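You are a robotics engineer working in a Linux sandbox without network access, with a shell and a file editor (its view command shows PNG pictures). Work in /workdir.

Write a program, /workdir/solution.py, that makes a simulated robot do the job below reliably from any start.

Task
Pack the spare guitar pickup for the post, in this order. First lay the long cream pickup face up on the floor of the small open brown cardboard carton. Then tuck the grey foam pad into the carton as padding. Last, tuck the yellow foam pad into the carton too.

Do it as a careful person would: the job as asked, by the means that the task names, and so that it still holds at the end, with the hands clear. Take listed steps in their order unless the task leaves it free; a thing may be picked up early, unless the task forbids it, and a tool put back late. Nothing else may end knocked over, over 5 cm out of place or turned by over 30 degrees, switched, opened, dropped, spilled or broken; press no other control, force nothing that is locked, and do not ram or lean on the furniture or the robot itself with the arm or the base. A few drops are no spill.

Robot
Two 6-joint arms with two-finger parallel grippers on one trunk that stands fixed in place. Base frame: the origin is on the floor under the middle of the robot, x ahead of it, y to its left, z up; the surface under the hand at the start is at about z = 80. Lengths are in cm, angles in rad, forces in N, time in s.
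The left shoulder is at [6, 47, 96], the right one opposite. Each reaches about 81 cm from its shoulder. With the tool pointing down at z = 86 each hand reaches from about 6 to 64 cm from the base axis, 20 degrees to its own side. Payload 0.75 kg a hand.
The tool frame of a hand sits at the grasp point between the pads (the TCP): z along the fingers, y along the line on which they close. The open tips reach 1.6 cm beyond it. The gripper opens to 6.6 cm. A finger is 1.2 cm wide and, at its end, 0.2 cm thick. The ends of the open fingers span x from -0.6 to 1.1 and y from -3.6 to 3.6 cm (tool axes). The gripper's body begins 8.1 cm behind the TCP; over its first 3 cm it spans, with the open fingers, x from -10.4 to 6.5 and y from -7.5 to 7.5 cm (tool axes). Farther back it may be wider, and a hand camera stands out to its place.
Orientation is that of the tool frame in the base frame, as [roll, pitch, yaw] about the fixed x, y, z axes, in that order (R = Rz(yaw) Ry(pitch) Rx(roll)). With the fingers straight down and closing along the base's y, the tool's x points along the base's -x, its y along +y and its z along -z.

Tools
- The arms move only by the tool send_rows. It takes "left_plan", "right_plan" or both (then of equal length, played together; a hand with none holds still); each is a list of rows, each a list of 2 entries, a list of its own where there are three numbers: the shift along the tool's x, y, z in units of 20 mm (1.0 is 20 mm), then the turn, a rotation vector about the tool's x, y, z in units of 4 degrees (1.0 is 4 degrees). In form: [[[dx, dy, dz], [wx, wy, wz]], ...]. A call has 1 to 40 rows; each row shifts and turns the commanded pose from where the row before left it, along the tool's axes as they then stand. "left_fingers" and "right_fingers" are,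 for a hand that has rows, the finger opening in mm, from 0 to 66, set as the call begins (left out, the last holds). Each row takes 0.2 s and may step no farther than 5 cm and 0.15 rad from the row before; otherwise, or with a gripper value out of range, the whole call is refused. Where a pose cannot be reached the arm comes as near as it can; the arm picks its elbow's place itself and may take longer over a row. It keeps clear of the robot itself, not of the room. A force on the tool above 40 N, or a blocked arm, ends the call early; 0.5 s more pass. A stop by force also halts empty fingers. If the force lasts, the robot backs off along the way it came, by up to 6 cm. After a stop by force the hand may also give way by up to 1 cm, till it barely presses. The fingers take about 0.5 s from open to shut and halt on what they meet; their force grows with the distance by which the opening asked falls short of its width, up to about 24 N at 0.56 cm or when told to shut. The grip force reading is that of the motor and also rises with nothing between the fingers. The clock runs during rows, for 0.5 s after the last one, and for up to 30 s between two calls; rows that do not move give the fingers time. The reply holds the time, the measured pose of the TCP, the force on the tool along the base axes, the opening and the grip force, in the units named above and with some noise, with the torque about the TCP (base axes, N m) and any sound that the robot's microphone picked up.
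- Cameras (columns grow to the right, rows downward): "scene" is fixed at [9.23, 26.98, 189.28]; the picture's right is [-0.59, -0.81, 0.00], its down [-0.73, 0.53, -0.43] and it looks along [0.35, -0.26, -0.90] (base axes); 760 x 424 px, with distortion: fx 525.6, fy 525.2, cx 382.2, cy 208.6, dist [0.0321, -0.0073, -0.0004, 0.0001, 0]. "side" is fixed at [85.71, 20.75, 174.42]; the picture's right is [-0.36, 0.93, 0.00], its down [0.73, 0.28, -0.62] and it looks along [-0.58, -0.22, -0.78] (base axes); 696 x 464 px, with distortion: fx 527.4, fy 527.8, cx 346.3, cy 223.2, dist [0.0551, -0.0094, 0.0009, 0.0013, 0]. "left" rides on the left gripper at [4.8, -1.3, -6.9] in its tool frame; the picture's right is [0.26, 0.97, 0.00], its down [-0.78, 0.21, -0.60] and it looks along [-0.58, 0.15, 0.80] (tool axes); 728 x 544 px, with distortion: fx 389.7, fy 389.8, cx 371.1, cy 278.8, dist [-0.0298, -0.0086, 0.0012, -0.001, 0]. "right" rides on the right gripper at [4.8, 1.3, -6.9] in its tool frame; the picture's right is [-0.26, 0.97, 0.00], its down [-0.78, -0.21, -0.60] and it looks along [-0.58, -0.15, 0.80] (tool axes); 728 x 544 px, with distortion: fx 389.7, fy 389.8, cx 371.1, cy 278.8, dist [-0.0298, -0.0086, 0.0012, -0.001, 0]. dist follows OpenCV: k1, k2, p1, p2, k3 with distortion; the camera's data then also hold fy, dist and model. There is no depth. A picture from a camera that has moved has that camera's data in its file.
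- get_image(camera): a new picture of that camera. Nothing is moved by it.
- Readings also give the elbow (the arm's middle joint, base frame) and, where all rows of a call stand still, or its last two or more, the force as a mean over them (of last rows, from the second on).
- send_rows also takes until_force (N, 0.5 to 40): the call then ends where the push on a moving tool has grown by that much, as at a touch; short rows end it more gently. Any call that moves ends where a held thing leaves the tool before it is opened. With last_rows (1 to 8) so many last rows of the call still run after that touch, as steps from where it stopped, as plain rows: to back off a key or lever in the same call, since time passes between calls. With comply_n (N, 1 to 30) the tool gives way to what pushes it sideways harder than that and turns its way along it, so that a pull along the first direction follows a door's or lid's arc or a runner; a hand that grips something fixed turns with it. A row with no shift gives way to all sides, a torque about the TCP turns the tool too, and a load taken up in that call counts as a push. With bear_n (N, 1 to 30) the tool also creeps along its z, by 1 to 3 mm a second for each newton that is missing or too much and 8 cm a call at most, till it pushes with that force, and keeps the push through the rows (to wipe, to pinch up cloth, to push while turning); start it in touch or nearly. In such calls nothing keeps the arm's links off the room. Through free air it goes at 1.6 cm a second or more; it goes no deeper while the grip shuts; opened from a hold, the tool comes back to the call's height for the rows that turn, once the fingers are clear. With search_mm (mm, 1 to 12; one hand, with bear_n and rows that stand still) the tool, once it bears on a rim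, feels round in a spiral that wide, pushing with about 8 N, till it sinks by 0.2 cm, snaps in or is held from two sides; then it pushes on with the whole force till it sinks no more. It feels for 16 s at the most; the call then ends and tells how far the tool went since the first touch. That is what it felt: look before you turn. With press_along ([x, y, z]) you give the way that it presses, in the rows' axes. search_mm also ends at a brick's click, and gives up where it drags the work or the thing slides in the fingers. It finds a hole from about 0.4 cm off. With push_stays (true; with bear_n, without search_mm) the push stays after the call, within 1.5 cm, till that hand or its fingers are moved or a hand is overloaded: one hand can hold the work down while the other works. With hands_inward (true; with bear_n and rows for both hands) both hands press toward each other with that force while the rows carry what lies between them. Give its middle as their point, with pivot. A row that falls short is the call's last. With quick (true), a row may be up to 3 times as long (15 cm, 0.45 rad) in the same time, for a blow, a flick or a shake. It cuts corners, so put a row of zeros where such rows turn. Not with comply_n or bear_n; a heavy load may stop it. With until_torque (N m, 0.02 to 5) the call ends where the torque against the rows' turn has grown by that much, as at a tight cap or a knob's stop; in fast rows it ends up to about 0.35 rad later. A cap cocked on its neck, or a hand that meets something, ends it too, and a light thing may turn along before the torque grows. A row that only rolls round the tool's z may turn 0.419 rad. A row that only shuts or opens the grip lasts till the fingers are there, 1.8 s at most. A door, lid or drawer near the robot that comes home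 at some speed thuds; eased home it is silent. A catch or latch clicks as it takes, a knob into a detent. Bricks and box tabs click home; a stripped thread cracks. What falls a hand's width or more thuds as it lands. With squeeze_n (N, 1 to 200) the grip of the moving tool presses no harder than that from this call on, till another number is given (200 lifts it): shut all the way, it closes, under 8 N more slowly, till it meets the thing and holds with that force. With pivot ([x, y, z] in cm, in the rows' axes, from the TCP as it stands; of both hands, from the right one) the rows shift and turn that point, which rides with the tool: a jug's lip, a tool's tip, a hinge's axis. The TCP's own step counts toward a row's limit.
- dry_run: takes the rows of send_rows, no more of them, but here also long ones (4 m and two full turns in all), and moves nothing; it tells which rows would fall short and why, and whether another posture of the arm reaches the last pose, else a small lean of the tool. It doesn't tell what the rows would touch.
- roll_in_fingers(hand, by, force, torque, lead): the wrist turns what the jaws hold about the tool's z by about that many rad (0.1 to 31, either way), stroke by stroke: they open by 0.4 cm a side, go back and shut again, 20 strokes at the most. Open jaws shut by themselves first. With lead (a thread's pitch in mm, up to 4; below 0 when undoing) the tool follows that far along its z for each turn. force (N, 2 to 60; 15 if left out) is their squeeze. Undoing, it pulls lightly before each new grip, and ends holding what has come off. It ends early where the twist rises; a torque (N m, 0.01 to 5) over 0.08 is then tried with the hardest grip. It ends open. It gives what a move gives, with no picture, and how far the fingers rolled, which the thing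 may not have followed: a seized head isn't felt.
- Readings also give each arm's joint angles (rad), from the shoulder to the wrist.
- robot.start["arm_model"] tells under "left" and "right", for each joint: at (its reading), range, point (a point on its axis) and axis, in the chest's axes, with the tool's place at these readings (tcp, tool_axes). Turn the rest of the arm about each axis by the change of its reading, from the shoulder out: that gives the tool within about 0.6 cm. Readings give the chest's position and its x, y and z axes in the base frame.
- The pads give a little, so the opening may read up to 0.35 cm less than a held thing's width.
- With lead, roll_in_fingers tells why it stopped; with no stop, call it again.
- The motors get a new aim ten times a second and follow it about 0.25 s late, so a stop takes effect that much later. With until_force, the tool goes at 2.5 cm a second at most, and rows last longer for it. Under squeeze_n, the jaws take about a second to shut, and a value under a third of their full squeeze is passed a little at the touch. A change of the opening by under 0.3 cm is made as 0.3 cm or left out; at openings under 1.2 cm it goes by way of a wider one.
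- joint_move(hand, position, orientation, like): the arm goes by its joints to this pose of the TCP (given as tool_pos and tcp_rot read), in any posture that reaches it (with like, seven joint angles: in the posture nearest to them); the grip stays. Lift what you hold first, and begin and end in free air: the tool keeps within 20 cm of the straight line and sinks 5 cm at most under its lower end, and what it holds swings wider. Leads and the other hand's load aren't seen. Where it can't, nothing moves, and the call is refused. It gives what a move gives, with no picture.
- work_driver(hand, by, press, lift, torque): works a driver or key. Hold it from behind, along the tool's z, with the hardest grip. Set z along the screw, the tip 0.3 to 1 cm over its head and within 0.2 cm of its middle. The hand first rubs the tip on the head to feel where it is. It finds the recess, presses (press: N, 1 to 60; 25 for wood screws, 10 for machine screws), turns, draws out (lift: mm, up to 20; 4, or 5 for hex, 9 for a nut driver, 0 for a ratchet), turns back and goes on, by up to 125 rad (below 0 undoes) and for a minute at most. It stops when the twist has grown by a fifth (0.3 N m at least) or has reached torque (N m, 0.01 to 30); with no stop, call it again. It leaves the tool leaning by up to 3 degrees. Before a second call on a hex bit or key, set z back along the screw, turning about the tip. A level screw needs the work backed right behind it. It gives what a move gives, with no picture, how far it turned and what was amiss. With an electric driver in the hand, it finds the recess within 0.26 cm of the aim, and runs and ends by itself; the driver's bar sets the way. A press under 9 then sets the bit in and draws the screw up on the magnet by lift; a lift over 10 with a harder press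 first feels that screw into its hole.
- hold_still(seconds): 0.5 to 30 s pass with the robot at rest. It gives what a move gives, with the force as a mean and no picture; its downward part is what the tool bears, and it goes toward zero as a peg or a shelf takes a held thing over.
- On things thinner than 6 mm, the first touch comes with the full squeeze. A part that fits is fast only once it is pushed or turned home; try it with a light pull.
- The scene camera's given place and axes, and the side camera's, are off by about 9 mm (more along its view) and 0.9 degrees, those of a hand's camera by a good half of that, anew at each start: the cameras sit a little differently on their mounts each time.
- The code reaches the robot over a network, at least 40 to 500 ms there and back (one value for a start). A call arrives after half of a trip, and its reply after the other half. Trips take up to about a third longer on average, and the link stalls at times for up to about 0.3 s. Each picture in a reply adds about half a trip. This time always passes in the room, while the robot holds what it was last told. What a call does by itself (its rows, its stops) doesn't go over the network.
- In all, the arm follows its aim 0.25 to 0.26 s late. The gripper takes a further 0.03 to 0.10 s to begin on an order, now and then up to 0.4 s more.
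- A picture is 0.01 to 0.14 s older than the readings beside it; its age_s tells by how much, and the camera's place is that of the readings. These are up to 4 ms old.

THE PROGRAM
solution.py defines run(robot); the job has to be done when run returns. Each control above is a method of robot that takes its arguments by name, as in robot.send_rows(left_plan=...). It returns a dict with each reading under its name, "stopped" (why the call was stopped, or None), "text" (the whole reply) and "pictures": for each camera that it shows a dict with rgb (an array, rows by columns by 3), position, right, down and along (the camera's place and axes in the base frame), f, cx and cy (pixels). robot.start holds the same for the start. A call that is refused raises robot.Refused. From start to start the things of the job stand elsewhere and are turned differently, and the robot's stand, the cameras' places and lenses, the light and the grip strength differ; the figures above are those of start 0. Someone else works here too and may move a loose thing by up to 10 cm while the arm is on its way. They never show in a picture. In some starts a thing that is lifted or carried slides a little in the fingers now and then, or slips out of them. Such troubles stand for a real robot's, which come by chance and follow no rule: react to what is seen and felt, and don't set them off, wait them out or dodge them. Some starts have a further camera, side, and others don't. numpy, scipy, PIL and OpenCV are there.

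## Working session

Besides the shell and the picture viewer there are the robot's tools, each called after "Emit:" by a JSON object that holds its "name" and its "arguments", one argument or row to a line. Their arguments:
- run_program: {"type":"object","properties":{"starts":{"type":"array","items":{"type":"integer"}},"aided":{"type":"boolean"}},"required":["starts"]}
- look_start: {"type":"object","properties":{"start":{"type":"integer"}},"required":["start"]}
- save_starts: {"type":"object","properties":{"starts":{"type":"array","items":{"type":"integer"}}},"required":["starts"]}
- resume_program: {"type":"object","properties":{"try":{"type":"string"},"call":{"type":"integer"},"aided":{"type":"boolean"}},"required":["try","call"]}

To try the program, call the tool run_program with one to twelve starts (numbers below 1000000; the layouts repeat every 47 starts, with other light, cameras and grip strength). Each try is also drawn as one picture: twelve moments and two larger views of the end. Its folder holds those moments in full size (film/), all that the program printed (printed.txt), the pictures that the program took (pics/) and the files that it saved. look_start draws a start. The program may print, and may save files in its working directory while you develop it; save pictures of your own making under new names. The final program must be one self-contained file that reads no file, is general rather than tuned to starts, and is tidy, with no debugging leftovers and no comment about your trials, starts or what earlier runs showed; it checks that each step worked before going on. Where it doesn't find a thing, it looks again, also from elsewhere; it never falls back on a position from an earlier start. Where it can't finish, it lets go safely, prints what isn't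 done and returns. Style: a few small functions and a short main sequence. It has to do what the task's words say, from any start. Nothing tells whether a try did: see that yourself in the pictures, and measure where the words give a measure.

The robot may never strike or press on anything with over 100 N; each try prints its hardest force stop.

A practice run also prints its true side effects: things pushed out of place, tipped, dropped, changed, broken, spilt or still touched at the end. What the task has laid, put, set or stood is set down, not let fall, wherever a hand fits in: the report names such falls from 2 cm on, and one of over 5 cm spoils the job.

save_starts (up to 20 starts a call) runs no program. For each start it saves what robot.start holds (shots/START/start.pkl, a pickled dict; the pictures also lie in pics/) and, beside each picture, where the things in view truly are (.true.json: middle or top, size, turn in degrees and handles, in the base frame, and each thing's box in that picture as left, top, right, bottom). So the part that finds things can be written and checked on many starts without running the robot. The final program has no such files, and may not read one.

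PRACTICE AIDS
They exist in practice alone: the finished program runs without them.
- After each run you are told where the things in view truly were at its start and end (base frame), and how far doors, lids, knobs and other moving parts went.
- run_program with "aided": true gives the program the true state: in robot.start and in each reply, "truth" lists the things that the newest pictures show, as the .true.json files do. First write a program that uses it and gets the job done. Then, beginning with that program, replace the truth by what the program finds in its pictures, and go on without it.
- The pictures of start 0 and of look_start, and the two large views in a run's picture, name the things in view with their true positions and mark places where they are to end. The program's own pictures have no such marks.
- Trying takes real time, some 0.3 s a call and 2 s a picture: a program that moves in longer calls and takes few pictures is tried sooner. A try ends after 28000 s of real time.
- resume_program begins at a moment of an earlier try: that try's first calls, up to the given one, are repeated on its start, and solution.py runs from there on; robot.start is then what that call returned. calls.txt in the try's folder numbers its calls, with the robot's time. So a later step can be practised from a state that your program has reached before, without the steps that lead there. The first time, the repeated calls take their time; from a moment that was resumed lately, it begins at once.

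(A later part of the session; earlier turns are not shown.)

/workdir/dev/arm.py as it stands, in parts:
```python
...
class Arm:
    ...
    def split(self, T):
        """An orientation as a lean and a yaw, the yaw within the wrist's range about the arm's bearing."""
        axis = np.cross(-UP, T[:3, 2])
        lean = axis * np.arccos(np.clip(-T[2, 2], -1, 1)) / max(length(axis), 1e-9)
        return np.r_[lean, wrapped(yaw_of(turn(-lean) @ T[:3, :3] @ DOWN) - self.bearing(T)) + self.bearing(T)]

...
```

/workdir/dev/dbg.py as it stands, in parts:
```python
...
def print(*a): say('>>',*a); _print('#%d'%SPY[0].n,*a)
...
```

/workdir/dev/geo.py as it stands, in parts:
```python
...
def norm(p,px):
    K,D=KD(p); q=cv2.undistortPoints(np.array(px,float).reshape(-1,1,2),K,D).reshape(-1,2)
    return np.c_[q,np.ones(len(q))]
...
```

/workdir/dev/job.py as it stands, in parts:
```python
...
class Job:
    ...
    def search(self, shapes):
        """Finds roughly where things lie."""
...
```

Emit:
{"name": "run_program", "arguments": {
  "starts": [21,29,7,16,13,18,37,6],
  "aided": true
}}

```text
start 21: the program ran to its end; ended at 241 s after 138 calls; force stops 0; side effects: none; picture: runs/050_start21/film.png
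truly, at the start (base frame, cm): cream spare pickup middle [27.4, -20.1, 80.7], turned 95.0 degrees; screw box top [45.9, -1.1, 80.4], turned 115.0 degrees; grey foam cleaning pad middle [35.4, 3.1, 81.4]; open screw carton middle [45.9, -1.1, 81.8], turned 115.0 degrees; yellow foam wax applicator middle [42.3, -13.4, 81.4]; nine volt battery middle [25.0, 6.8, 80.8], turned -90.0 degrees; third tuning peg middle [59.8, 26.7, 83.3], turned to 0.0 degrees (shut 0.0, open 360.0)
truly, at the end (base frame, cm): cream spare pickup middle [43.5, -4.0, 81.1], turned 120.0 degrees; screw box top [45.2, -2.5, 80.4], turned 120.0 degrees; grey foam cleaning pad middle [47.2, -3.9, 81.8]; open screw carton middle [45.2, -2.5, 81.8], turned 120.0 degrees; yellow foam wax applicator middle [44.4, 0.7, 81.9]; rubber stamp middle [55.0, -51.0, 83.9], turned -90.0 degrees; ink pad lid middle [53.5, -61.5, 81.4], turned to -0.0 degrees (shut 0.0, open 115.0); black ink pad middle [53.7, -61.5, 80.6], turned -90.0 degrees; first tuning peg middle [59.8, 33.5, 83.3], turned to 0.0 degrees (shut 0.0, open 360.0); second tuning peg middle [59.8, 30.1, 83.3], turned to 0.0 degrees (shut 0.0, open 360.0); first string post middle [62.9, 33.5, 85.7], turned to 0.0 degrees (shut 0.0, open 360.0)
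truly, parts that move: third tuning peg turns from 0 (shut) to 360 (open) degrees: 0 at the start, 0 to 0 on the way, 0 at the end; first tuning peg turns from 0 (shut) to 360 (open) degrees: 0 at the start, 0 to 0 on the way, 0 at the end; second tuning peg turns from 0 (shut) to 360 (open) degrees: 0 at the start, 0 to 0 on the way, 0 at the end; first string post turns from 0 (shut) to 360 (open) degrees: 0 at the start, 0 to 0 on the way, 0 at the end; ink pad lid turns from 0 (shut) to 115 (open) degrees: -0 at the start, -0 to -0 on the way, -0 at the end; third string post turns from 0 (shut) to 360 (open) degrees: 0 at the start, 0 to 0 on the way, 0 at the end; control plate tone knob turns from 0 (shut) to 300 (open) degrees: 0 at the start, 0 to 0 on the way, 0 at the end; sixth string post turns from 0 (shut) to 360 (open) degrees: -0 at the start, -0 to -0 on the way, -0 at the end
end t241 right TRUTH carton [45.2 -2.5] 120 z81.8 | pick [-0.45  2.22] z81.1 yaw0 top81.9 0 | grey [-2.21 -1.03] z81.8 yaw1 top83.2  | yell [ 3.17 -0.91] z81.9 yaw3 top83.4

start 29: the program ran to its end; ended at 712 s after 343 calls; force stops 0; side effects: spare pickup tipped; spare pickup is still touched; spare pickup was dropped, not set down; picture: runs/050_start29/film.png
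truly, at the start (base frame, cm): cream spare pickup middle [26.3, -22.7, 80.7], turned 56.0 degrees; screw box top [47.0, 2.3, 80.4], turned 111.0 degrees; grey foam cleaning pad middle [32.7, 19.2, 81.4]; open screw carton middle [47.0, 2.3, 81.8], turned 111.0 degrees; yellow foam wax applicator middle [35.6, -28.7, 81.4]; nine volt battery middle [31.5, 3.6, 80.8], turned -90.0 degrees; white index card middle [58.0, -14.0, 80.0], turned -90.0 degrees; maple finish sample middle [62.0, -28.0, 80.6], turned -86.0 degrees
truly, at the end (base frame, cm): cream spare pickup middle [9.8, -12.3, 5.6], turned -139.0 degrees; screw box top [47.0, 2.3, 80.4], turned 111.0 degrees; grey foam cleaning pad middle [32.7, 19.2, 81.4]; open screw carton middle [47.0, 2.3, 81.8], turned 111.0 degrees; yellow foam wax applicator middle [35.6, -28.7, 81.4]; ink pad lid middle [53.5, -56.5, 81.4], turned to -0.0 degrees (shut 0.0, open 115.0); rubber stamp middle [55.0, -46.0, 83.9], turned -90.0 degrees; black ink pad middle [53.7, -56.5, 80.6], turned -90.0 degrees; first tuning peg middle [59.8, 38.5, 83.3], turned to 0.0 degrees (shut 0.0, open 360.0); second tuning peg middle [59.8, 35.1, 83.3], turned to 0.0 degrees (shut 0.0, open 360.0); third tuning peg middle [59.8, 31.7, 83.3], turned to 0.0 degrees (shut 0.0, open 360.0); cork-faced neck rest middle [65.0, 50.0, 81.8], turned -90.0 degrees
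truly, parts that move: first tuning peg turns from 0 (shut) to 360 (open) degrees: 0 at the start, 0 to 0 on the way, 0 at the end; second tuning peg turns from 0 (shut) to 360 (open) degrees: 0 at the start, 0 to 0 on the way, 0 at the end; first string post turns from 0 (shut) to 360 (open) degrees: 0 at the start, 0 to 0 on the way, 0 at the end; third tuning peg turns from 0 (shut) to 360 (open) degrees: 0 at the start, 0 to 0 on the way, 0 at the end; second string post turns from 0 (shut) to 360 (open) degrees: 0 at the start, 0 to 0 on the way, 0 at the end; ink pad lid turns from 0 (shut) to 115 (open) degrees: -0 at the start, -0 to -0 on the way, -0 at the end; third string post turns from 0 (shut) to 360 (open) degrees: 0 at the start, 0 to 0 on the way, 0 at the end; sixth string post turns from 0 (shut) to 360 (open) degrees: -0 at the start, -0 to -0 on the way, -0 at the end
#20 Trying again: the right arm stopped: stopped in row 7 (right hand): the held thing left the tool; the commanded pose is now the measured one
#29 Trying again: the pickup is not where it was
#57 Trying again: the pickup is nowhere to be seen
#83 Trying again: the pickup is nowhere to be seen
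#109 Trying again: the pickup is nowhere to be seen
#135 Trying again: the pickup is nowhere to be seen
#161 Trying again: the pickup is nowhere to be seen
#187 Trying again: the pickup is nowhere to be seen
#213 Trying again: the pickup is nowhere to be seen
#239 Trying again: the pickup is nowhere to be seen
#265 Trying again: the pickup is nowhere to be seen
#291 Trying again: the pickup is nowhere to be seen
#317 Trying again: the pickup is nowhere to be seen
#343 Trying again: the pickup is nowhere to be seen
#343 Not done, still to go into the carton: pickup, grey pad, yellow pad
end t712 left TRUTH carton [47.   2.3] -69 z81.8

start 7: the program ran to its end; ended at 206 s after 131 calls; force stops 0; side effects: none; picture: runs/050_start7/film.png
truly, at the start (base frame, cm): cream spare pickup middle [37.8, -1.3, 80.7], turned 101.0 degrees; screw box top [47.1, -1.0, 80.4], turned 55.0 degrees; grey foam cleaning pad middle [38.6, 30.8, 81.4]; open screw carton middle [47.1, -1.0, 81.8], turned 55.0 degrees; yellow foam wax applicator middle [42.4, -14.1, 81.4]; nine volt battery middle [35.4, 11.8, 80.8], turned -90.0 degrees; white index card middle [58.0, -14.0, 80.0], turned -90.0 degrees; maple finish sample middle [62.0, -28.0, 80.6], turned -86.0 degrees; red test probe middle [64.5, 10.0, 80.6], turned -90.0 degrees
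truly, at the end (base frame, cm): cream spare pickup middle [44.7, -0.5, 81.1], turned 55.0 degrees; screw box top [47.1, -1.0, 80.4], turned 56.0 degrees; grey foam cleaning pad middle [46.6, -3.2, 81.8]; open screw carton middle [47.1, -1.0, 81.8], turned 56.0 degrees; yellow foam wax applicator middle [49.6, 1.2, 81.9]; ink pad lid middle [53.5, -56.5, 81.4], turned to -0.0 degrees (shut 0.0, open 115.0); rubber stamp middle [55.0, -46.0, 83.9], turned -90.0 degrees; black ink pad middle [53.7, -56.5, 80.6], turned -90.0 degrees; first tuning peg middle [59.9, 38.5, 83.3], turned to 0.0 degrees (shut 0.0, open 360.0); second tuning peg middle [59.9, 35.1, 83.3], turned to 0.0 degrees (shut 0.0, open 360.0); first string post middle [62.9, 38.5, 85.7], turned to 0.0 degrees (shut 0.0, open 360.0); third tuning peg middle [59.8, 31.7, 83.3], turned to 0.0 degrees (shut 0.0, open 360.0); second string post middle [62.9, 35.1, 85.7], turned to 0.0 degrees (shut 0.0, open 360.0)
truly, parts that move: first tuning peg turns from 0 (shut) to 360 (open) degrees: 0 at the start, 0 to 0 on the way, 0 at the end; second tuning peg turns from 0 (shut) to 360 (open) degrees: 0 at the start, 0 to 0 on the way, 0 at the end; first string post turns from 0 (shut) to 360 (open) degrees: 0 at the start, 0 to 0 on the way, 0 at the end; third tuning peg turns from 0 (shut) to 360 (open) degrees: 0 at the start, 0 to 0 on the way, 0 at the end; second string post turns from 0 (shut) to 360 (open) degrees: 0 at the start, 0 to 0 on the way, 0 at the end; ink pad lid turns from 0 (shut) to 115 (open) degrees: -0 at the start, -0 to -0 on the way, -0 at the end; control plate tone knob turns from 0 (shut) to 300 (open) degrees: 0 at the start, 0 to 0 on the way, 0 at the end; control plate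 volume knob turns from 0 (shut) to 300 (open) degrees: 0 at the start, 0 to 0 on the way, 0 at the end
end t206 right TRUTH carton [47.1 -1. ] 56 z81.8 | pick [-0.93  2.27] z81.1 yaw-1 top81.9 0 | grey [-2.1  -0.82] z81.8 yaw-2 top83.2  | yell [ 3.22 -0.84] z81.9 yaw1 top83.5

start 16: the program ran to its end; ended at 237 s after 172 calls; force stops 1, the hardest at 40 N; side effects: screw box was pushed out of place; picture: runs/050_start16/film.png
truly, at the start (base frame, cm): cream spare pickup middle [40.3, -18.1, 80.7], turned -14.0 degrees; screw box top [54.8, -1.7, 80.4], turned 103.0 degrees; grey foam cleaning pad middle [43.8, -10.0, 81.4]; open screw carton middle [54.8, -1.7, 81.8], turned 103.0 degrees; yellow foam wax applicator middle [34.4, -26.5, 81.4]; nine volt battery middle [36.5, -4.3, 80.8], turned -90.0 degrees; third tuning peg middle [64.8, 26.7, 83.3], turned to 0.0 degrees (shut 0.0, open 360.0); red test probe middle [69.5, 5.0, 80.6], turned -90.0 degrees; third string post middle [67.9, 26.7, 85.7], turned to 0.0 degrees (shut 0.0, open 360.0); black test probe middle [69.5, 13.0, 80.6], turned -90.0 degrees; second tuning peg middle [64.8, 30.1, 83.3], turned to 0.0 degrees (shut 0.0, open 360.0); second string post middle [67.9, 30.1, 85.7], turned to 0.0 degrees (shut 0.0, open 360.0); first tuning peg middle [64.8, 33.5, 83.3], turned to 0.0 degrees (shut 0.0, open 360.0)
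truly, at the end (base frame, cm): cream spare pickup middle [42.3, -8.7, 81.1], turned 92.0 degrees; screw box top [44.5, -7.6, 80.4], turned 92.0 degrees; grey foam cleaning pad middle [45.4, -9.8, 81.8]; open screw carton middle [44.5, -7.6, 81.8], turned 92.0 degrees; yellow foam wax applicator middle [45.3, -4.5, 81.9]; rubber stamp middle [60.0, -51.0, 83.9], turned -90.0 degrees; ink pad lid middle [58.5, -61.5, 81.4], turned to -0.0 degrees (shut 0.0, open 115.0); black ink pad middle [58.7, -61.5, 80.6], turned -90.0 degrees
truly, parts that move: third tuning peg turns from 0 (shut) to 360 (open) degrees: 0 at the start, 0 to 0 on the way, 0 at the end; third string post turns from 0 (shut) to 360 (open) degrees: 0 at the start, 0 to 0 on the way, 0 at the end; second tuning peg turns from 0 (shut) to 360 (open) degrees: 0 at the start, 0 to 0 on the way, 0 at the end; second string post turns from 0 (shut) to 360 (open) degrees: 0 at the start, 0 to 0 on the way, 0 at the end; first tuning peg turns from 0 (shut) to 360 (open) degrees: 0 at the start, 0 to 0 on the way, 0 at the end; ink pad lid turns from 0 (shut) to 115 (open) degrees: -0 at the start, -0 to -0 on the way, -0 at the end; control plate tone knob turns from 0 (shut) to 300 (open) degrees: 0 at the start, 0 to 0 on the way, 0 at the end; control plate volume knob turns from 0 (shut) to 300 (open) degrees: 0 at the start, 0 to 0 on the way, 0 at the end
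#43 Trying again: the right arm stopped: it cannot go any further
#46 Trying again: the carton is not where it was
#60 Trying again: the right arm stopped: stopped in row 5 (right hand): the force on the tool passed its limit at 40 N (the readings are from after the stop); the commanded pose is now the measured one
#69 Trying again: the right hand is held back
end t237 right TRUTH carton [44.5 -7.6] 92 z81.8 | pick [-1.02  2.24] z81.1 yaw-0 top81.9 0 | grey [-2.23 -0.82] z81.8 yaw1 top83.2  | yell [ 3.07 -0.91] z81.9 yaw2 top83.3

start 13: the program ran to its end; ended at 216 s after 150 calls; force stops 0; side effects: none; picture: runs/050_start13/film.png
truly, at the start (base frame, cm): cream spare pickup middle [35.5, -29.2, 80.7], turned 130.0 degrees; screw box top [45.7, -1.3, 80.4], turned 65.0 degrees; grey foam cleaning pad middle [47.9, 16.4, 81.4]; open screw carton middle [45.7, -1.3, 81.8], turned 65.0 degrees; yellow foam wax applicator middle [38.9, -20.2, 81.4]; nine volt battery middle [31.5, -0.8, 80.8], turned -90.0 degrees; third tuning peg middle [59.8, 26.7, 83.3], turned to 0.0 degrees (shut 0.0, open 360.0); third string post middle [62.9, 26.7, 85.7], turned to 0.0 degrees (shut 0.0, open 360.0); second tuning peg middle [59.8, 30.1, 83.3], turned to 0.0 degrees (shut 0.0, open 360.0); black test probe middle [64.5, 13.0, 80.6], turned -90.0 degrees; red test probe middle [64.5, 5.0, 80.6], turned -90.0 degrees; white index card middle [58.0, -19.0, 80.0], turned -90.0 degrees; second string post middle [62.9, 30.1, 85.7], turned to 0.0 degrees (shut 0.0, open 360.0); first tuning peg middle [59.8, 33.5, 83.3], turned to 0.0 degrees (shut 0.0, open 360.0); sixth string post middle [67.1, 26.7, 85.7], turned to -0.0 degrees (shut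 0.0, open 360.0); first string post middle [62.9, 33.5, 85.7], turned to 0.0 degrees (shut 0.0, open 360.0)
truly, at the end (base frame, cm): cream spare pickup middle [42.9, -1.7, 81.1], turned -113.0 degrees; screw box top [45.3, -1.8, 80.4], turned 68.0 degrees; grey foam cleaning pad middle [45.3, -4.2, 81.8]; open screw carton middle [45.3, -1.8, 81.8], turned 68.0 degrees; yellow foam wax applicator middle [47.3, 0.7, 82.0]; rubber stamp middle [55.0, -51.0, 83.9], turned -90.0 degrees; ink pad lid middle [53.5, -61.5, 81.4], turned to -0.0 degrees (shut 0.0, open 115.0); black ink pad middle [53.7, -61.5, 80.6], turned -90.0 degrees
truly, parts that move: third tuning peg turns from 0 (shut) to 360 (open) degrees: 0 at the start, 0 to 0 on the way, 0 at the end; third string post turns from 0 (shut) to 360 (open) degrees: 0 at the start, 0 to 0 on the way, 0 at the end; second tuning peg turns from 0 (shut) to 360 (open) degrees: 0 at the start, 0 to 0 on the way, 0 at the end; second string post turns from 0 (shut) to 360 (open) degrees: 0 at the start, 0 to 0 on the way, 0 at the end; first tuning peg turns from 0 (shut) to 360 (open) degrees: 0 at the start, 0 to 0 on the way, 0 at the end; sixth string post turns from 0 (shut) to 360 (open) degrees: -0 at the start, -0 to -0 on the way, -0 at the end; first string post turns from 0 (shut) to 360 (open) degrees: 0 at the start, 0 to 0 on the way, 0 at the end; ink pad lid turns from 0 (shut) to 115 (open) degrees: -0 at the start, -0 to -0 on the way, -0 at the end
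#132 Trying again: the carton is not where it was
end t216 right TRUTH carton [45.3 -1.8] 68 z81.8 | pick [-0.81  2.26] z81.1 yaw-1 top81.9 0 | grey [-2.23 -0.9 ] z81.8 yaw-1 top83.2  | yell [ 3.07 -0.92] z82.0 yaw0 top83.5

start 18: the program ran to its end; ended at 197 s after 133 calls; force stops 0; side effects: none; picture: runs/050_start18/film.png
truly, at the start (base frame, cm): cream spare pickup middle [26.7, -17.9, 80.7], turned -170.0 degrees; screw box top [44.2, -8.8, 80.4], turned -59.0 degrees; grey foam cleaning pad middle [37.9, 19.7, 81.4]; open screw carton middle [44.2, -8.8, 81.8], turned -59.0 degrees; yellow foam wax applicator middle [31.6, -25.1, 81.4]; nine volt battery middle [31.5, 2.5, 80.8], turned -90.0 degrees; third tuning peg middle [59.8, 26.7, 83.3], turned to 0.0 degrees (shut 0.0, open 360.0); red test probe middle [64.5, 5.0, 80.6], turned -90.0 degrees; black test probe middle [64.5, 13.0, 80.6], turned -90.0 degrees; third string post middle [62.9, 26.7, 85.7], turned to 0.0 degrees (shut 0.0, open 360.0); second tuning peg middle [59.8, 30.1, 83.3], turned to 0.0 degrees (shut 0.0, open 360.0); second string post middle [62.9, 30.1, 85.7], turned to 0.0 degrees (shut 0.0, open 360.0); first tuning peg middle [59.8, 33.5, 83.3], turned to 0.0 degrees (shut 0.0, open 360.0); sixth string post middle [67.1, 26.7, 85.7], turned to -0.0 degrees (shut 0.0, open 360.0); first string post middle [62.9, 33.5, 85.7], turned to 0.0 degrees (shut 0.0, open 360.0); white index card middle [58.0, -19.0, 80.0], turned -90.0 degrees
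truly, at the end (base frame, cm): cream spare pickup middle [43.2, -10.7, 81.1], turned -61.0 degrees; screw box top [44.7, -8.7, 80.4], turned -61.0 degrees; grey foam cleaning pad middle [46.5, -10.1, 81.8]; open screw carton middle [44.7, -8.8, 81.8], turned -61.0 degrees; yellow foam wax applicator middle [43.9, -5.6, 81.9]; rubber stamp middle [55.0, -51.0, 83.9], turned -90.0 degrees; ink pad lid middle [53.5, -61.5, 81.4], turned to -0.0 degrees (shut 0.0, open 115.0); black ink pad middle [53.7, -61.5, 80.6], turned -90.0 degrees; first tuning peg middle [59.8, 33.5, 83.3], turned to 0.0 degrees (shut 0.0, open 360.0)
truly, parts that move: third tuning peg turns from 0 (shut) to 360 (open) degrees: 0 at the start, 0 to 0 on the way, 0 at the end; third string post turns from 0 (shut) to 360 (open) degrees: 0 at the start, 0 to 0 on the way, 0 at the end; second tuning peg turns from 0 (shut) to 360 (open) degrees: 0 at the start, 0 to 0 on the way, 0 at the end; second string post turns from 0 (shut) to 360 (open) degrees: 0 at the start, 0 to 0 on the way, 0 at the end; first tuning peg turns from 0 (shut) to 360 (open) degrees: 0 at the start, 0 to 0 on the way, 0 at the end; sixth string post turns from 0 (shut) to 360 (open) degrees: -0 at the start, -0 to -0 on the way, -0 at the end; first string post turns from 0 (shut) to 360 (open) degrees: 0 at the start, 0 to 0 on the way, 0 at the end; ink pad lid turns from 0 (shut) to 115 (open) degrees: -0 at the start, -0 to -0 on the way, -0 at the end
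end t197 right TRUTH carton [44.7 -8.8] 119 z81.8 | pick [-0.93  2.23] z81.1 yaw0 top81.9 0 | grey [-2.01 -0.94] z81.8 yaw0 top83.2  | yell [ 3.19 -0.85] z81.9 yaw0 top83.3

start 37: the program ran to its end; ended at 212 s after 155 calls; force stops 0; side effects: none; picture: runs/050_start37/film.png
truly, at the start (base frame, cm): cream spare pickup middle [34.9, -6.0, 80.7], turned -143.0 degrees; screw box top [49.5, 7.6, 80.4], turned -174.0 degrees; grey foam cleaning pad middle [36.8, 10.3, 81.4]; open screw carton middle [49.5, 7.6, 81.8], turned -174.0 degrees; yellow foam wax applicator middle [39.6, -14.8, 81.4]; nine volt battery middle [31.5, 17.7, 80.8], turned -90.0 degrees; white index card middle [58.0, -24.0, 80.0], turned -90.0 degrees; third tuning peg middle [59.8, 21.7, 83.3], turned to 0.0 degrees (shut 0.0, open 360.0); second tuning peg middle [59.8, 25.1, 83.3], turned to 0.0 degrees (shut 0.0, open 360.0); third string post middle [62.9, 21.7, 85.7], turned to 0.0 degrees (shut 0.0, open 360.0); second string post middle [62.9, 25.1, 85.7], turned to 0.0 degrees (shut 0.0, open 360.0); first tuning peg middle [59.8, 28.5, 83.3], turned to 0.0 degrees (shut 0.0, open 360.0); first string post middle [62.9, 28.5, 85.7], turned to 0.0 degrees (shut 0.0, open 360.0); maple finish sample middle [62.0, -38.0, 80.6], turned -86.0 degrees; sixth string post middle [67.1, 21.7, 85.7], turned to -0.0 degrees (shut 0.0, open 360.0); black test probe middle [64.5, 8.0, 80.6], turned -90.0 degrees
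truly, at the end (base frame, cm): cream spare pickup middle [48.0, 9.2, 81.1], turned 8.0 degrees; screw box top [49.4, 7.2, 80.4], turned -173.0 degrees; grey foam cleaning pad middle [47.4, 6.1, 81.8]; open screw carton middle [49.4, 7.2, 81.8], turned -173.0 degrees; yellow foam wax applicator middle [52.6, 6.7, 81.9]; rubber stamp middle [55.0, -56.0, 83.9], turned -90.0 degrees; nine volt battery middle [31.5, 17.7, 80.8], turned -90.0 degrees; ink pad lid middle [53.5, -66.5, 81.4], turned to -0.0 degrees (shut 0.0, open 115.0); black ink pad middle [53.7, -66.5, 80.6], turned -90.0 degrees
truly, parts that move: third tuning peg turns from 0 (shut) to 360 (open) degrees: 0 at the start, 0 to 0 on the way, 0 at the end; second tuning peg turns from 0 (shut) to 360 (open) degrees: 0 at the start, 0 to 0 on the way, 0 at the end; third string post turns from 0 (shut) to 360 (open) degrees: 0 at the start, 0 to 0 on the way, 0 at the end; second string post turns from 0 (shut) to 360 (open) degrees: 0 at the start, 0 to 0 on the way, 0 at the end; first tuning peg turns from 0 (shut) to 360 (open) degrees: 0 at the start, 0 to 0 on the way, 0 at the end; first string post turns from 0 (shut) to 360 (open) degrees: 0 at the start, 0 to 0 on the way, 0 at the end; sixth string post turns from 0 (shut) to 360 (open) degrees: -0 at the start, -0 to -0 on the way, -0 at the end; ink pad lid turns from 0 (shut) to 115 (open) degrees: -0 at the start, -0 to -0 on the way, -0 at the end
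end t212 left TRUTH carton [49.4  7.2] 7 z81.8 | pick [-1.15  2.16] z81.1 yaw1 top81.9 0 | grey [-2.12 -0.85] z81.8 yaw1 top83.2  | yell [ 3.12 -0.89] z81.9 yaw1 top83.5

start 6: the program ran to its end; ended at 332 s after 193 calls; force stops 0; side effects: none; picture: runs/050_start6/film.png
truly, at the start (base frame, cm): cream spare pickup middle [40.4, -10.0, 80.7], turned -86.0 degrees; screw box top [51.1, 13.2, 80.4], turned 44.0 degrees; grey foam cleaning pad middle [47.9, 29.7, 81.4]; open screw carton middle [51.1, 13.2, 81.8], turned 44.0 degrees; yellow foam wax applicator middle [48.0, -11.6, 81.4]; nine volt battery middle [36.5, 18.9, 80.8], turned -90.0 degrees; third tuning peg middle [64.8, 26.7, 83.3], turned to 0.0 degrees (shut 0.0, open 360.0); second tuning peg middle [64.8, 30.1, 83.3], turned to 0.0 degrees (shut 0.0, open 360.0); third string post middle [67.9, 26.7, 85.7], turned to 0.0 degrees (shut 0.0, open 360.0); first tuning peg middle [64.8, 33.5, 83.3], turned to 0.0 degrees (shut 0.0, open 360.0); second string post middle [67.9, 30.1, 85.7], turned to 0.0 degrees (shut 0.0, open 360.0); first string post middle [67.9, 33.5, 85.7], turned to 0.0 degrees (shut 0.0, open 360.0); sixth string post middle [72.1, 26.7, 85.7], turned to -0.0 degrees (shut 0.0, open 360.0); black test probe middle [69.5, 13.0, 80.6], turned -90.0 degrees; fifth string post middle [72.1, 30.1, 85.7], turned to -0.0 degrees (shut 0.0, open 360.0); fourth string post middle [72.1, 33.5, 85.7], turned to -0.0 degrees (shut 0.0, open 360.0)
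truly, at the end (base frame, cm): cream spare pickup middle [48.5, 14.1, 81.1], turned 49.0 degrees; screw box top [51.0, 13.4, 80.4], turned 49.0 degrees; grey foam cleaning pad middle [50.3, 11.2, 81.8]; open screw carton middle [51.0, 13.4, 81.8], turned 49.0 degrees; yellow foam wax applicator middle [53.6, 15.1, 81.8]; nine volt battery middle [36.5, 18.9, 80.8], turned -90.0 degrees; rubber stamp middle [60.0, -51.0, 83.9], turned -90.0 degrees; ink pad lid middle [58.5, -61.5, 81.4], turned to -0.0 degrees (shut 0.0, open 115.0); black ink pad middle [58.7, -61.5, 80.6], turned -90.0 degrees
truly, parts that move: third tuning peg turns from 0 (shut) to 360 (open) degrees: 0 at the start, 0 to 0 on the way, 0 at the end; second tuning peg turns from 0 (shut) to 360 (open) degrees: 0 at the start, 0 to 0 on the way, 0 at the end; third string post turns from 0 (shut) to 360 (open) degrees: 0 at the start, 0 to 0 on the way, 0 at the end; first tuning peg turns from 0 (shut) to 360 (open) degrees: 0 at the start, 0 to 0 on the way, 0 at the end; second string post turns from 0 (shut) to 360 (open) degrees: 0 at the start, 0 to 0 on the way, 0 at the end; first string post turns from 0 (shut) to 360 (open) degrees: 0 at the start, 0 to 0 on the way, 0 at the end; sixth string post turns from 0 (shut) to 360 (open) degrees: -0 at the start, -0 to -0 on the way, -0 at the end; fifth string post turns from 0 (shut) to 360 (open) degrees: -0 at the start, -0 to -0 on the way, -0 at the end
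end t331 left TRUTH carton [51.  13.4] 49 z81.8 | pick [-1.11  2.35] z81.1 yaw-0 top81.9 0 | grey [-2.12 -0.92] z81.8 yaw5 top83.2  | yell [ 2.99 -0.85] z81.8 yaw4 top83.3
```

```bash
cd /workdir/dev; awk -F'[# ]' '($2>=24 && $2<=72)' ../runs/050_start16/log.txt | cut -c1-190; grep -A19 "#43 .*TEXT" ../runs/050_start16/log.txt | grep "right_" | cut -c1-200
```

```text
#24 t36    hold pickup [-0.   -0.01  0.01] [ 0.  1. -0.] e1.00 s1.00 col0.77 in_hand [ 0.75 -0.    2.32] true [0.65 0.07 1.74] 16
#24 t36    fit hover carton [54.84 -1.61 80.11] yaw 102 tilt 0.2 e0.00 s1.00 seen0.42
#25 t38    r to [55.35 -2.06 83.61] err [-0.14 -0.12 -0.31] rot 0.8 tilt 36 F [3. 1. 4.] o 1.72 16.1
#26 t39    r to [55.18 -2.71 83.16] err [-0.22  0.04 -1.16] rot 1.0 tilt 36 F [29. 20. -4.] o 1.72 15.4
#27 t41    r to [55.18 -2.71 81.36] err [-0.08  0.1   0.44] rot 0.5 tilt 36 F [4. 3. 9.] o 1.72 15.4
#28 t41    pic o 1.72 TRUTH carton [54.8 -1.7] 103 z81.8 | pick [-1.14 -0.04] z81.6 yaw-1 top82.9 14 [[55.1, -2.8, 81.6], 14]
#28 t41 == let_go right   
#29 t43    r to [55.18 -2.71 81.36] err [0.42 0.18 0.86] rot 1.3 tilt 36 F [-26. -17.   3.] o 2.82 0.1
#30 t43    pic o 2.82 TRUTH carton [54.6 -1.9] 101 z81.8 | pick [-1.   -0.42] z81.1 yaw2 top81.9 0 [[55.2, -2.8, 81.1], 0]
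#32 t47    r to [54.72 -6.19 86.11] err [-0.06 -0.28 -0.23] rot 0.4 tilt 36 F [24. 15. -4.] o 2.42 0.0
#33 t47    pic o 2.42 TRUTH carton [54.4 -2.3] 101 z81.8 | pick [-0.96 -0.73] z81.1 yaw3 top81.9 0 [[55.3, -3.1, 81.1], 0]
#33 t47 == survey pickup
#34 t49    r to [53.81 -7.65 89.16] err [-0.16 -0.17 -0.12] rot 0.3 tilt 28 F [24. 17. -1.] o 6.6 0.1
#35 t49    fit rec carton [54.34 -1.83 80.09] yaw 101 tilt 0.1 e0.98 s1.00 seen1.00 col0.89
#35 t49    fit rec pickup [55.25 -2.84 80.61] yaw 104 tilt 0.3 e1.00 s1.00 seen1.00 col0.77
#35 t49    lying pickup (array([-1.16, -0.71,  0.53]), array([ 0., -0.])) droop [ 0.7  -0.15  0.  ] TRUTH carton [54.4 -2.3] 101 z81.8 | pick [-0.96 -0.73] z81.1 yaw3 top81.9 0
#35 t49 == spread 
#36 t52    r to [57.35 -1.29 84.58] err [0.15 0.19 0.83] rot 1.1 tilt 35 F [-25. -20.   1.] o 0.0 25.8
#37 t54    r to [57.35 -1.29 81.36] err [0.8  0.34 2.55] rot 2.5 tilt 34 F [ 5.  2. 14.] o 0.0 25.9
#38 t55    r to [56.91 -2.19 82.86] err [-0.08  0.17  1.11] rot 1.1 tilt 34 F [24. 19.  4.] o 0.0 25.8
#39 t57    r to [57.35 -1.29 81.36] err [ 1.41 -0.24  1.75] rot 2.9 tilt 34 F [-16. -17.  13.] o 0.0 26.0
#40 t58    r to [56.91 -2.19 82.86] err [-0.18  0.43  0.4 ] rot 0.9 tilt 34 F [25. 16.  3.] o 0.0 26.1
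#41 t60    r to [57.35 -1.29 81.36] err [0.51 0.06 1.44] rot 1.6 tilt 34 F [-17. -17.  19.] o 0.0 26.0
#42 t62    r to [55.6  -1.64 81.36] err [0.47 0.08 1.41] rot 1.3 tilt 30 F [25. 15.  9.] o 0.0 25.4
#43 t64 TEXT clock: 63.7
#43 t64 >> Trying again: the right arm stopped: it cannot go any further
#43 t64 == recover
#44 t66    r to [56.42 -1.66 88.  ] err [-2.26 -0.3  -4.52] rot 3.0 tilt 32 F [-7. -6. -8.] o 3.4 0.1
#44 t66 == survey pickup
#45 t68    r to [53.31 -8.11 88.93] err [-2.44 -0.2  -4.86] rot 3.3 tilt 30 F [21. 15. -3.] o 6.58 0.0
#46 t68    fit rec carton None
#46 t68 >> Trying again: the carton is not where it was
#46 t68 == recover
#47 t70    r to [50.88 -8.31 88.  ] err [-0.52 -0.57 -1.5 ] rot 1.2 tilt 27 F [14. 10. -5.] o 6.6 0.1
#47 t70 == survey pickup
#47 t70 == search 
#48 t70    r to [50.35 -8.88 88.  ] err [-0.48 -0.49 -1.41] rot 1.0 tilt 26 F [20. 14. -2.] o 6.6 0.0
#49 t75    r to [ 23.98 -50.01 100.  ] err [-1.57 -0.36 -0.27] rot 2.5 tilt 0 F [12. -0.  4.] o 6.6 0.0
#52 t79    r to [ 49.21  -6.62 100.  ] err [-2.04  0.28 -3.41] rot 3.3 tilt 22 F [-18. -20.  -7.] o 6.6 0.0
#54 t84    r to [ 23.98 -50.01 100.  ] err [-1.49 -0.38 -0.21] rot 2.5 tilt 0 F [12. -1.  4.] o 6.6 0.0
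#54 t84    where {'grey pad': array([ 43.5, -11. ]), 'yellow pad': array([ 34. , -26.5]), 'carton': array([43.25, -9.75])}
#55 t88    r to [ 43.25 -12.25  91.  ] err [-1.79  0.26 -3.06] rot 3.0 tilt 0 F [-16. -18.  -3.] o 6.6 0.0
#56 t88    fit rec carton [43.41 -8.23 80.11] yaw 91 tilt 0.2 e1.00 s1.00 seen0.94 col0.59
#57 t90    r to [ 43.44 -10.75  91.09] err [-0.65 -1.06 -3.08] rot 3.8 tilt 0 F [-18. -17.  -3.] o 6.6 0.1
#58 t90    fit rec carton [43.42 -8.29 79.97] yaw 92 tilt 2.2 e1.00 s0.97 seen1.00 col0.63
#58 t90    fit rec pickup [45.53 -9.55 80.48] yaw 93 tilt 2.4 e1.00 s1.00 seen1.00 col0.76
#58 t90    lying pickup (array([-1.12, -1.85,  0.55]), array([ 0., -2.])) droop [-1.09 -0.14  0.  ] TRUTH carton [43.6 -8.6] 90 z81.8 | pick [-1.1 -1.9] z81.1 yaw1 top81.9 0 | grey [-4.2  5.
#58 t90 == spread 
#59 t93    r to [47.38 -8.8  84.43] err [-0.94 -1.07 -2.02] rot 2.3 tilt 2 F [-21. -17.   3.] o 0.0 25.9
#60 t94 TEXT clock: 94.3
#60 t94    r to [47.38 -8.8  80.93] err [-0.52  0.11  1.16] rot 2.0 tilt 0 F [12. 12.  4.] o 0.0 0.1
#60 t94 >> Trying again: the right arm stopped: stopped in row 5 (right hand): the force on the tool passed its limit at 40 N (the readings are from after the stop); the commanded pose is no
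#60 t94 == recover
#61 t97    r to [46.86 -8.68 88.  ] err [-0.12 -0.15  0.56] rot 1.9 tilt 2 F [-4. -3. -9.] o 0.0 0.0
#61 t97 == survey pickup
#62 t98    r to [ 43.71 -10.98  90.93] err [ 1.05 -0.87  2.07] rot 2.0 tilt 0 F [23. 21.  4.] o 6.58 0.0
#63 t98    fit rec carton [44.5  -7.6  80.08] yaw 91 tilt 2.5 e0.98 s1.00 seen1.00 col0.69
#64 t101    r to [44.29 -9.68 91.2 ] err [-0.06  0.19 -1.71] rot 1.8 tilt 0 F [-21. -22.  -5.] o 6.58 0.1
#65 t101    fit rec carton [44.27 -7.24 79.97] yaw 91 tilt 2.2 e0.96 s0.99 seen1.00 col0.63
#65 t101    fit rec pickup [46.18 -8.42 80.5 ] yaw 93 tilt 4.0 e1.00 s1.00 seen1.00 col0.75
#65 t101    lying pickup (array([-0.99, -1.63,  0.56]), array([ 1., -4.])) droop [-0.91 -0.72  0.  ] TRUTH carton [44.4 -7.6] 90 z81.8 | pick [-1.  -1.6] z81.1 yaw2 top81.9 0 | grey [-5.2  6
#65 t101 == spread 
#66 t103    r to [48.04 -7.68 84.44] err [-0.2   0.03  0.13] rot 0.6 tilt 6 F [-13. -10.   2.] o 0.0 22.6
#67 t105    r to [48.04 -7.68 80.94] err [1.16 0.18 2.46] rot 3.1 tilt 4 F [ -6. -10.  16.] o 0.0 22.7
#68 t106    r to [47.99 -7.79 82.44] err [0.64 0.24 1.04] rot 1.9 tilt 4 F [-1. -4. 22.] o 0.0 22.4
#69 t107    r to [48.04 -7.68 80.94] err [1.29 0.17 2.28] rot 3.3 tilt 4 F [ -3. -12.  29.] o 0.0 22.6
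#69 t107 >> Trying again: the right hand is held back
#69 t107 == recover
#70 t110    r to [49.33 -7.51 88.  ] err [-1.47  0.51 -0.99] rot 2.5 tilt 7 F [-3. -2. -9.] o 0.0 22.9
#70 t110 == survey pickup
#71 t112    r to [44.59 -9.96 90.94] err [-0.29  0.49  0.36] rot 1.0 tilt 0 F [21. 21.  0.] o 6.57 0.0
#72 t112    fit rec carton [44.21 -7.39 79.93] yaw 91 tilt 1.0 e1.00 s0.99 seen0.95 col0.64
#72 t112    fit rec pickup [45.67 -8.6  80.64] yaw 92 tilt 4.0 e1.00 s1.00 seen1.00 col0.75
#72 t112    lying pickup (array([-1.11, -1.57,  0.73]), array([-2., -4.])) droop [-0.9   0.08  0.  ] TRUTH carton [44.  -7.6] 90 z81.8 | pick [-1.  -1.6] z81.1 yaw1 top81.9 0 | grey [-5.2  5
#72 t112 == spread 
right_tool_pos: [55.96, -2.13, 84.91]
right_tcp_rot: [-2.76, 0.398
```

```bash
cd /workdir/dev; awk -F'[# ]' '($2>=7 && $2<=22)' ../runs/050_start29/log.txt | cut -c1-190
```

```text
#7 t18    l to [ 23.99  50.01 100.  ] err [-0.06 -0.03  0.02] rot 1.2 tilt 0 F [13. -1.  4.] o 6.59 0.1
#10 t22    r to [ 25.   -25.42  91.  ] err [ 0.13 -0.35  0.18] rot 1.0 tilt 0 F [ -8. -11.  -1.] o 6.59 0.0
#11 t22    fit rec pickup [ 25.98 -22.91  79.77] yaw 57 tilt 1.1 e1.00 s1.00 seen1.00 col0.75
#11 t22 == pick_up right pickup 
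#12 t24    r to [ 25.98 -22.91  86.77] err [-0.15 -0.05  0.22] rot 0.3 tilt 0 F [ -8. -11.   1.] o 6.59 0.0
#13 t24    fit rec pickup [ 26.12 -23.02  79.94] yaw 57 tilt 0.6 e1.00 s1.00 seen1.00 col0.75
#14 t26    r to [ 26.12 -23.02  84.24] err [-0.07  0.15  0.13] rot 0.3 tilt 0 F [1. 3. 7.] o 3.4 0.0
#15 t26    fit rec pickup [ 26.2  -22.98  79.97] yaw 57 tilt 0.6 e1.00 s1.00 seen1.00 col0.75
#16 t28    r to [ 26.2  -22.98  80.47] err [ 0.06 -0.13  0.01] rot 0.1 tilt 0 F [2. 3. 7.] o 3.4 0.1
#17 t28    fit rec pickup [ 26.36 -22.95  79.93] yaw 57 tilt 0.1 e1.00 s1.00 seen1.00 col0.94
#19 t29    hold pickup [0.01 0.01 0.03] [ 0.  0. -0.] e1.00 s1.00 col0.93 in_hand [0.17 0.   2.15] true [-0.05  0.2   1.35] 0
#20 t32 TEXT clock: 32.0
#20 t32    r to [ 26.26 -23.13  86.  ] err [0.04 0.03 0.13] rot 0.5 tilt 0 F [-3. -3. -1.] o 1.5 0.1
#20 t32 >> Trying again: the right arm stopped: stopped in row 7 (right hand): the held thing left the tool; the commanded pose is now the measured one
#20 t32 == recover
#21 t33    r to [ 26.3 -23.1  88. ] err [0.04 0.02 0.04] rot 0.2 tilt 0 F [ -0.  -0. -11.] o 1.5 0.0
#21 t33 == survey pickup
#22 t36    r to [ 23.99 -49.99 100.  ] err [-0.01  0.11 -0.08] rot 1.1 tilt 0 F [ 1.  2. -9.] o 6.55 0.0
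```

```bash
cd /workdir/dev; python3 - <<'EOF'
import glob,re,numpy as np,os
num=lambda s:np.array([float(x) for x in s.split()])
starts=[]
for f in sorted(glob.glob('/workdir/runs/0*/log.txt')):
    run=f.split('/')[-2]
    if int(run[:3])<18: continue
    M=[];step=''
    for l in open(f):
        if ' == ' in l: step=l.split()[3]
        m=re.search(r'^#(\d+).* to \[(.*?)\] err \[(.*?)\].*tilt (\d+)',l)
        if m: M.append((int(m[1]),m[2],num(m[3]),step,m[4]))
    for i in range(4,len(M)):
        if M[i][1]==M[i-2][1]==M[i-4][1] and M[i][0]-M[i-4][0]==4 and np.linalg.norm(M[i][2])>.6: print(run,M[i][0],M[i][3],'tilt',M[i][4],M[i-4][2],M[i][2])
EOF
awk -F'[# ]' '($2>=72 && $2<=92)' ../runs/050_start16/log.txt | grep "==\|lying" | cut -c1-170; grep -h "lying pickup (" ../runs/0[34]*/log.txt ../runs/050*/log.txt| sed 's/.*lying pickup (array(\[\([^]]*\)\].*/\1/' | awk -F, '{print $2}' | sort -n | awk '{a[NR]=$1} END{for(i=1;i<=14;i++) printf "%s ",a[i]; print NR}'
```

```text
025_start13 57 put_in tilt 14 [-0.11 -0.29 -0.2 ] [-0.42 -0.3  -0.36]
025_start13 313 drag tilt 0 [-0.01  0.82  1.71] [0.11 0.35 1.78]
025_start6 391 drag tilt 16 [-0.08 -0.22  0.73] [ 0.03  0.28 -0.9 ]
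026_start13 481 drag tilt 18 [-0.15  0.45  0.55] [-0.39 -0.15 -0.67]
026_start6 242 put_in tilt 7 [-0.03 -0.03 -0.38] [ 0.23 -0.19  0.76]
035_start85 26 pick_up tilt 0 [ 2.84  5.57 10.36] [ 2.52  5.48 11.02]
035_start85 75 pick_up tilt 0 [-6.29 -0.15  4.  ] [-1.11  1.71  4.01]
035_start85 98 pick_up tilt 0 [1.3  0.12 0.9 ] [-0.14 -0.39  0.82]
043_start105 153 hover tilt 14 [ 0.19 -0.36 -0.98] [ 0.46 -0.04  0.56]
050_start16 41 spread tilt 34 [0.8  0.34 2.55] [0.51 0.06 1.44]
#72 t112    lying pickup (array([-1.11, -1.57,  0.73]), array([-2., -4.])) droop [-0.9   0.08  0.  ] TRUTH carton [44.  -7.6] 90 z81.8 | pick [-1.  -1.6] z81.1 yaw1 top81
#72 t112 == spread 
#83 t131 == survey pickup
#85 t133    lying pickup (array([-0.9 ,  2.23,  0.35]), array([1., 0.])) droop [-1.54  1.42  0.  ] TRUTH carton [44.5 -7.5] 90 z81.8 | pick [-1.   2.3] z81.1 yaw0 top81.9
#85 t133 == survey grey pad
#87 t134 == fetch grey pad
#91 t138 == pick_up right grey pad 
-1.85 -1.63 -1.57 -0.71 -0.55 0.07 0.1 0.11 0.13 0.16 0.27 0.29 0.39 0.42 71
```

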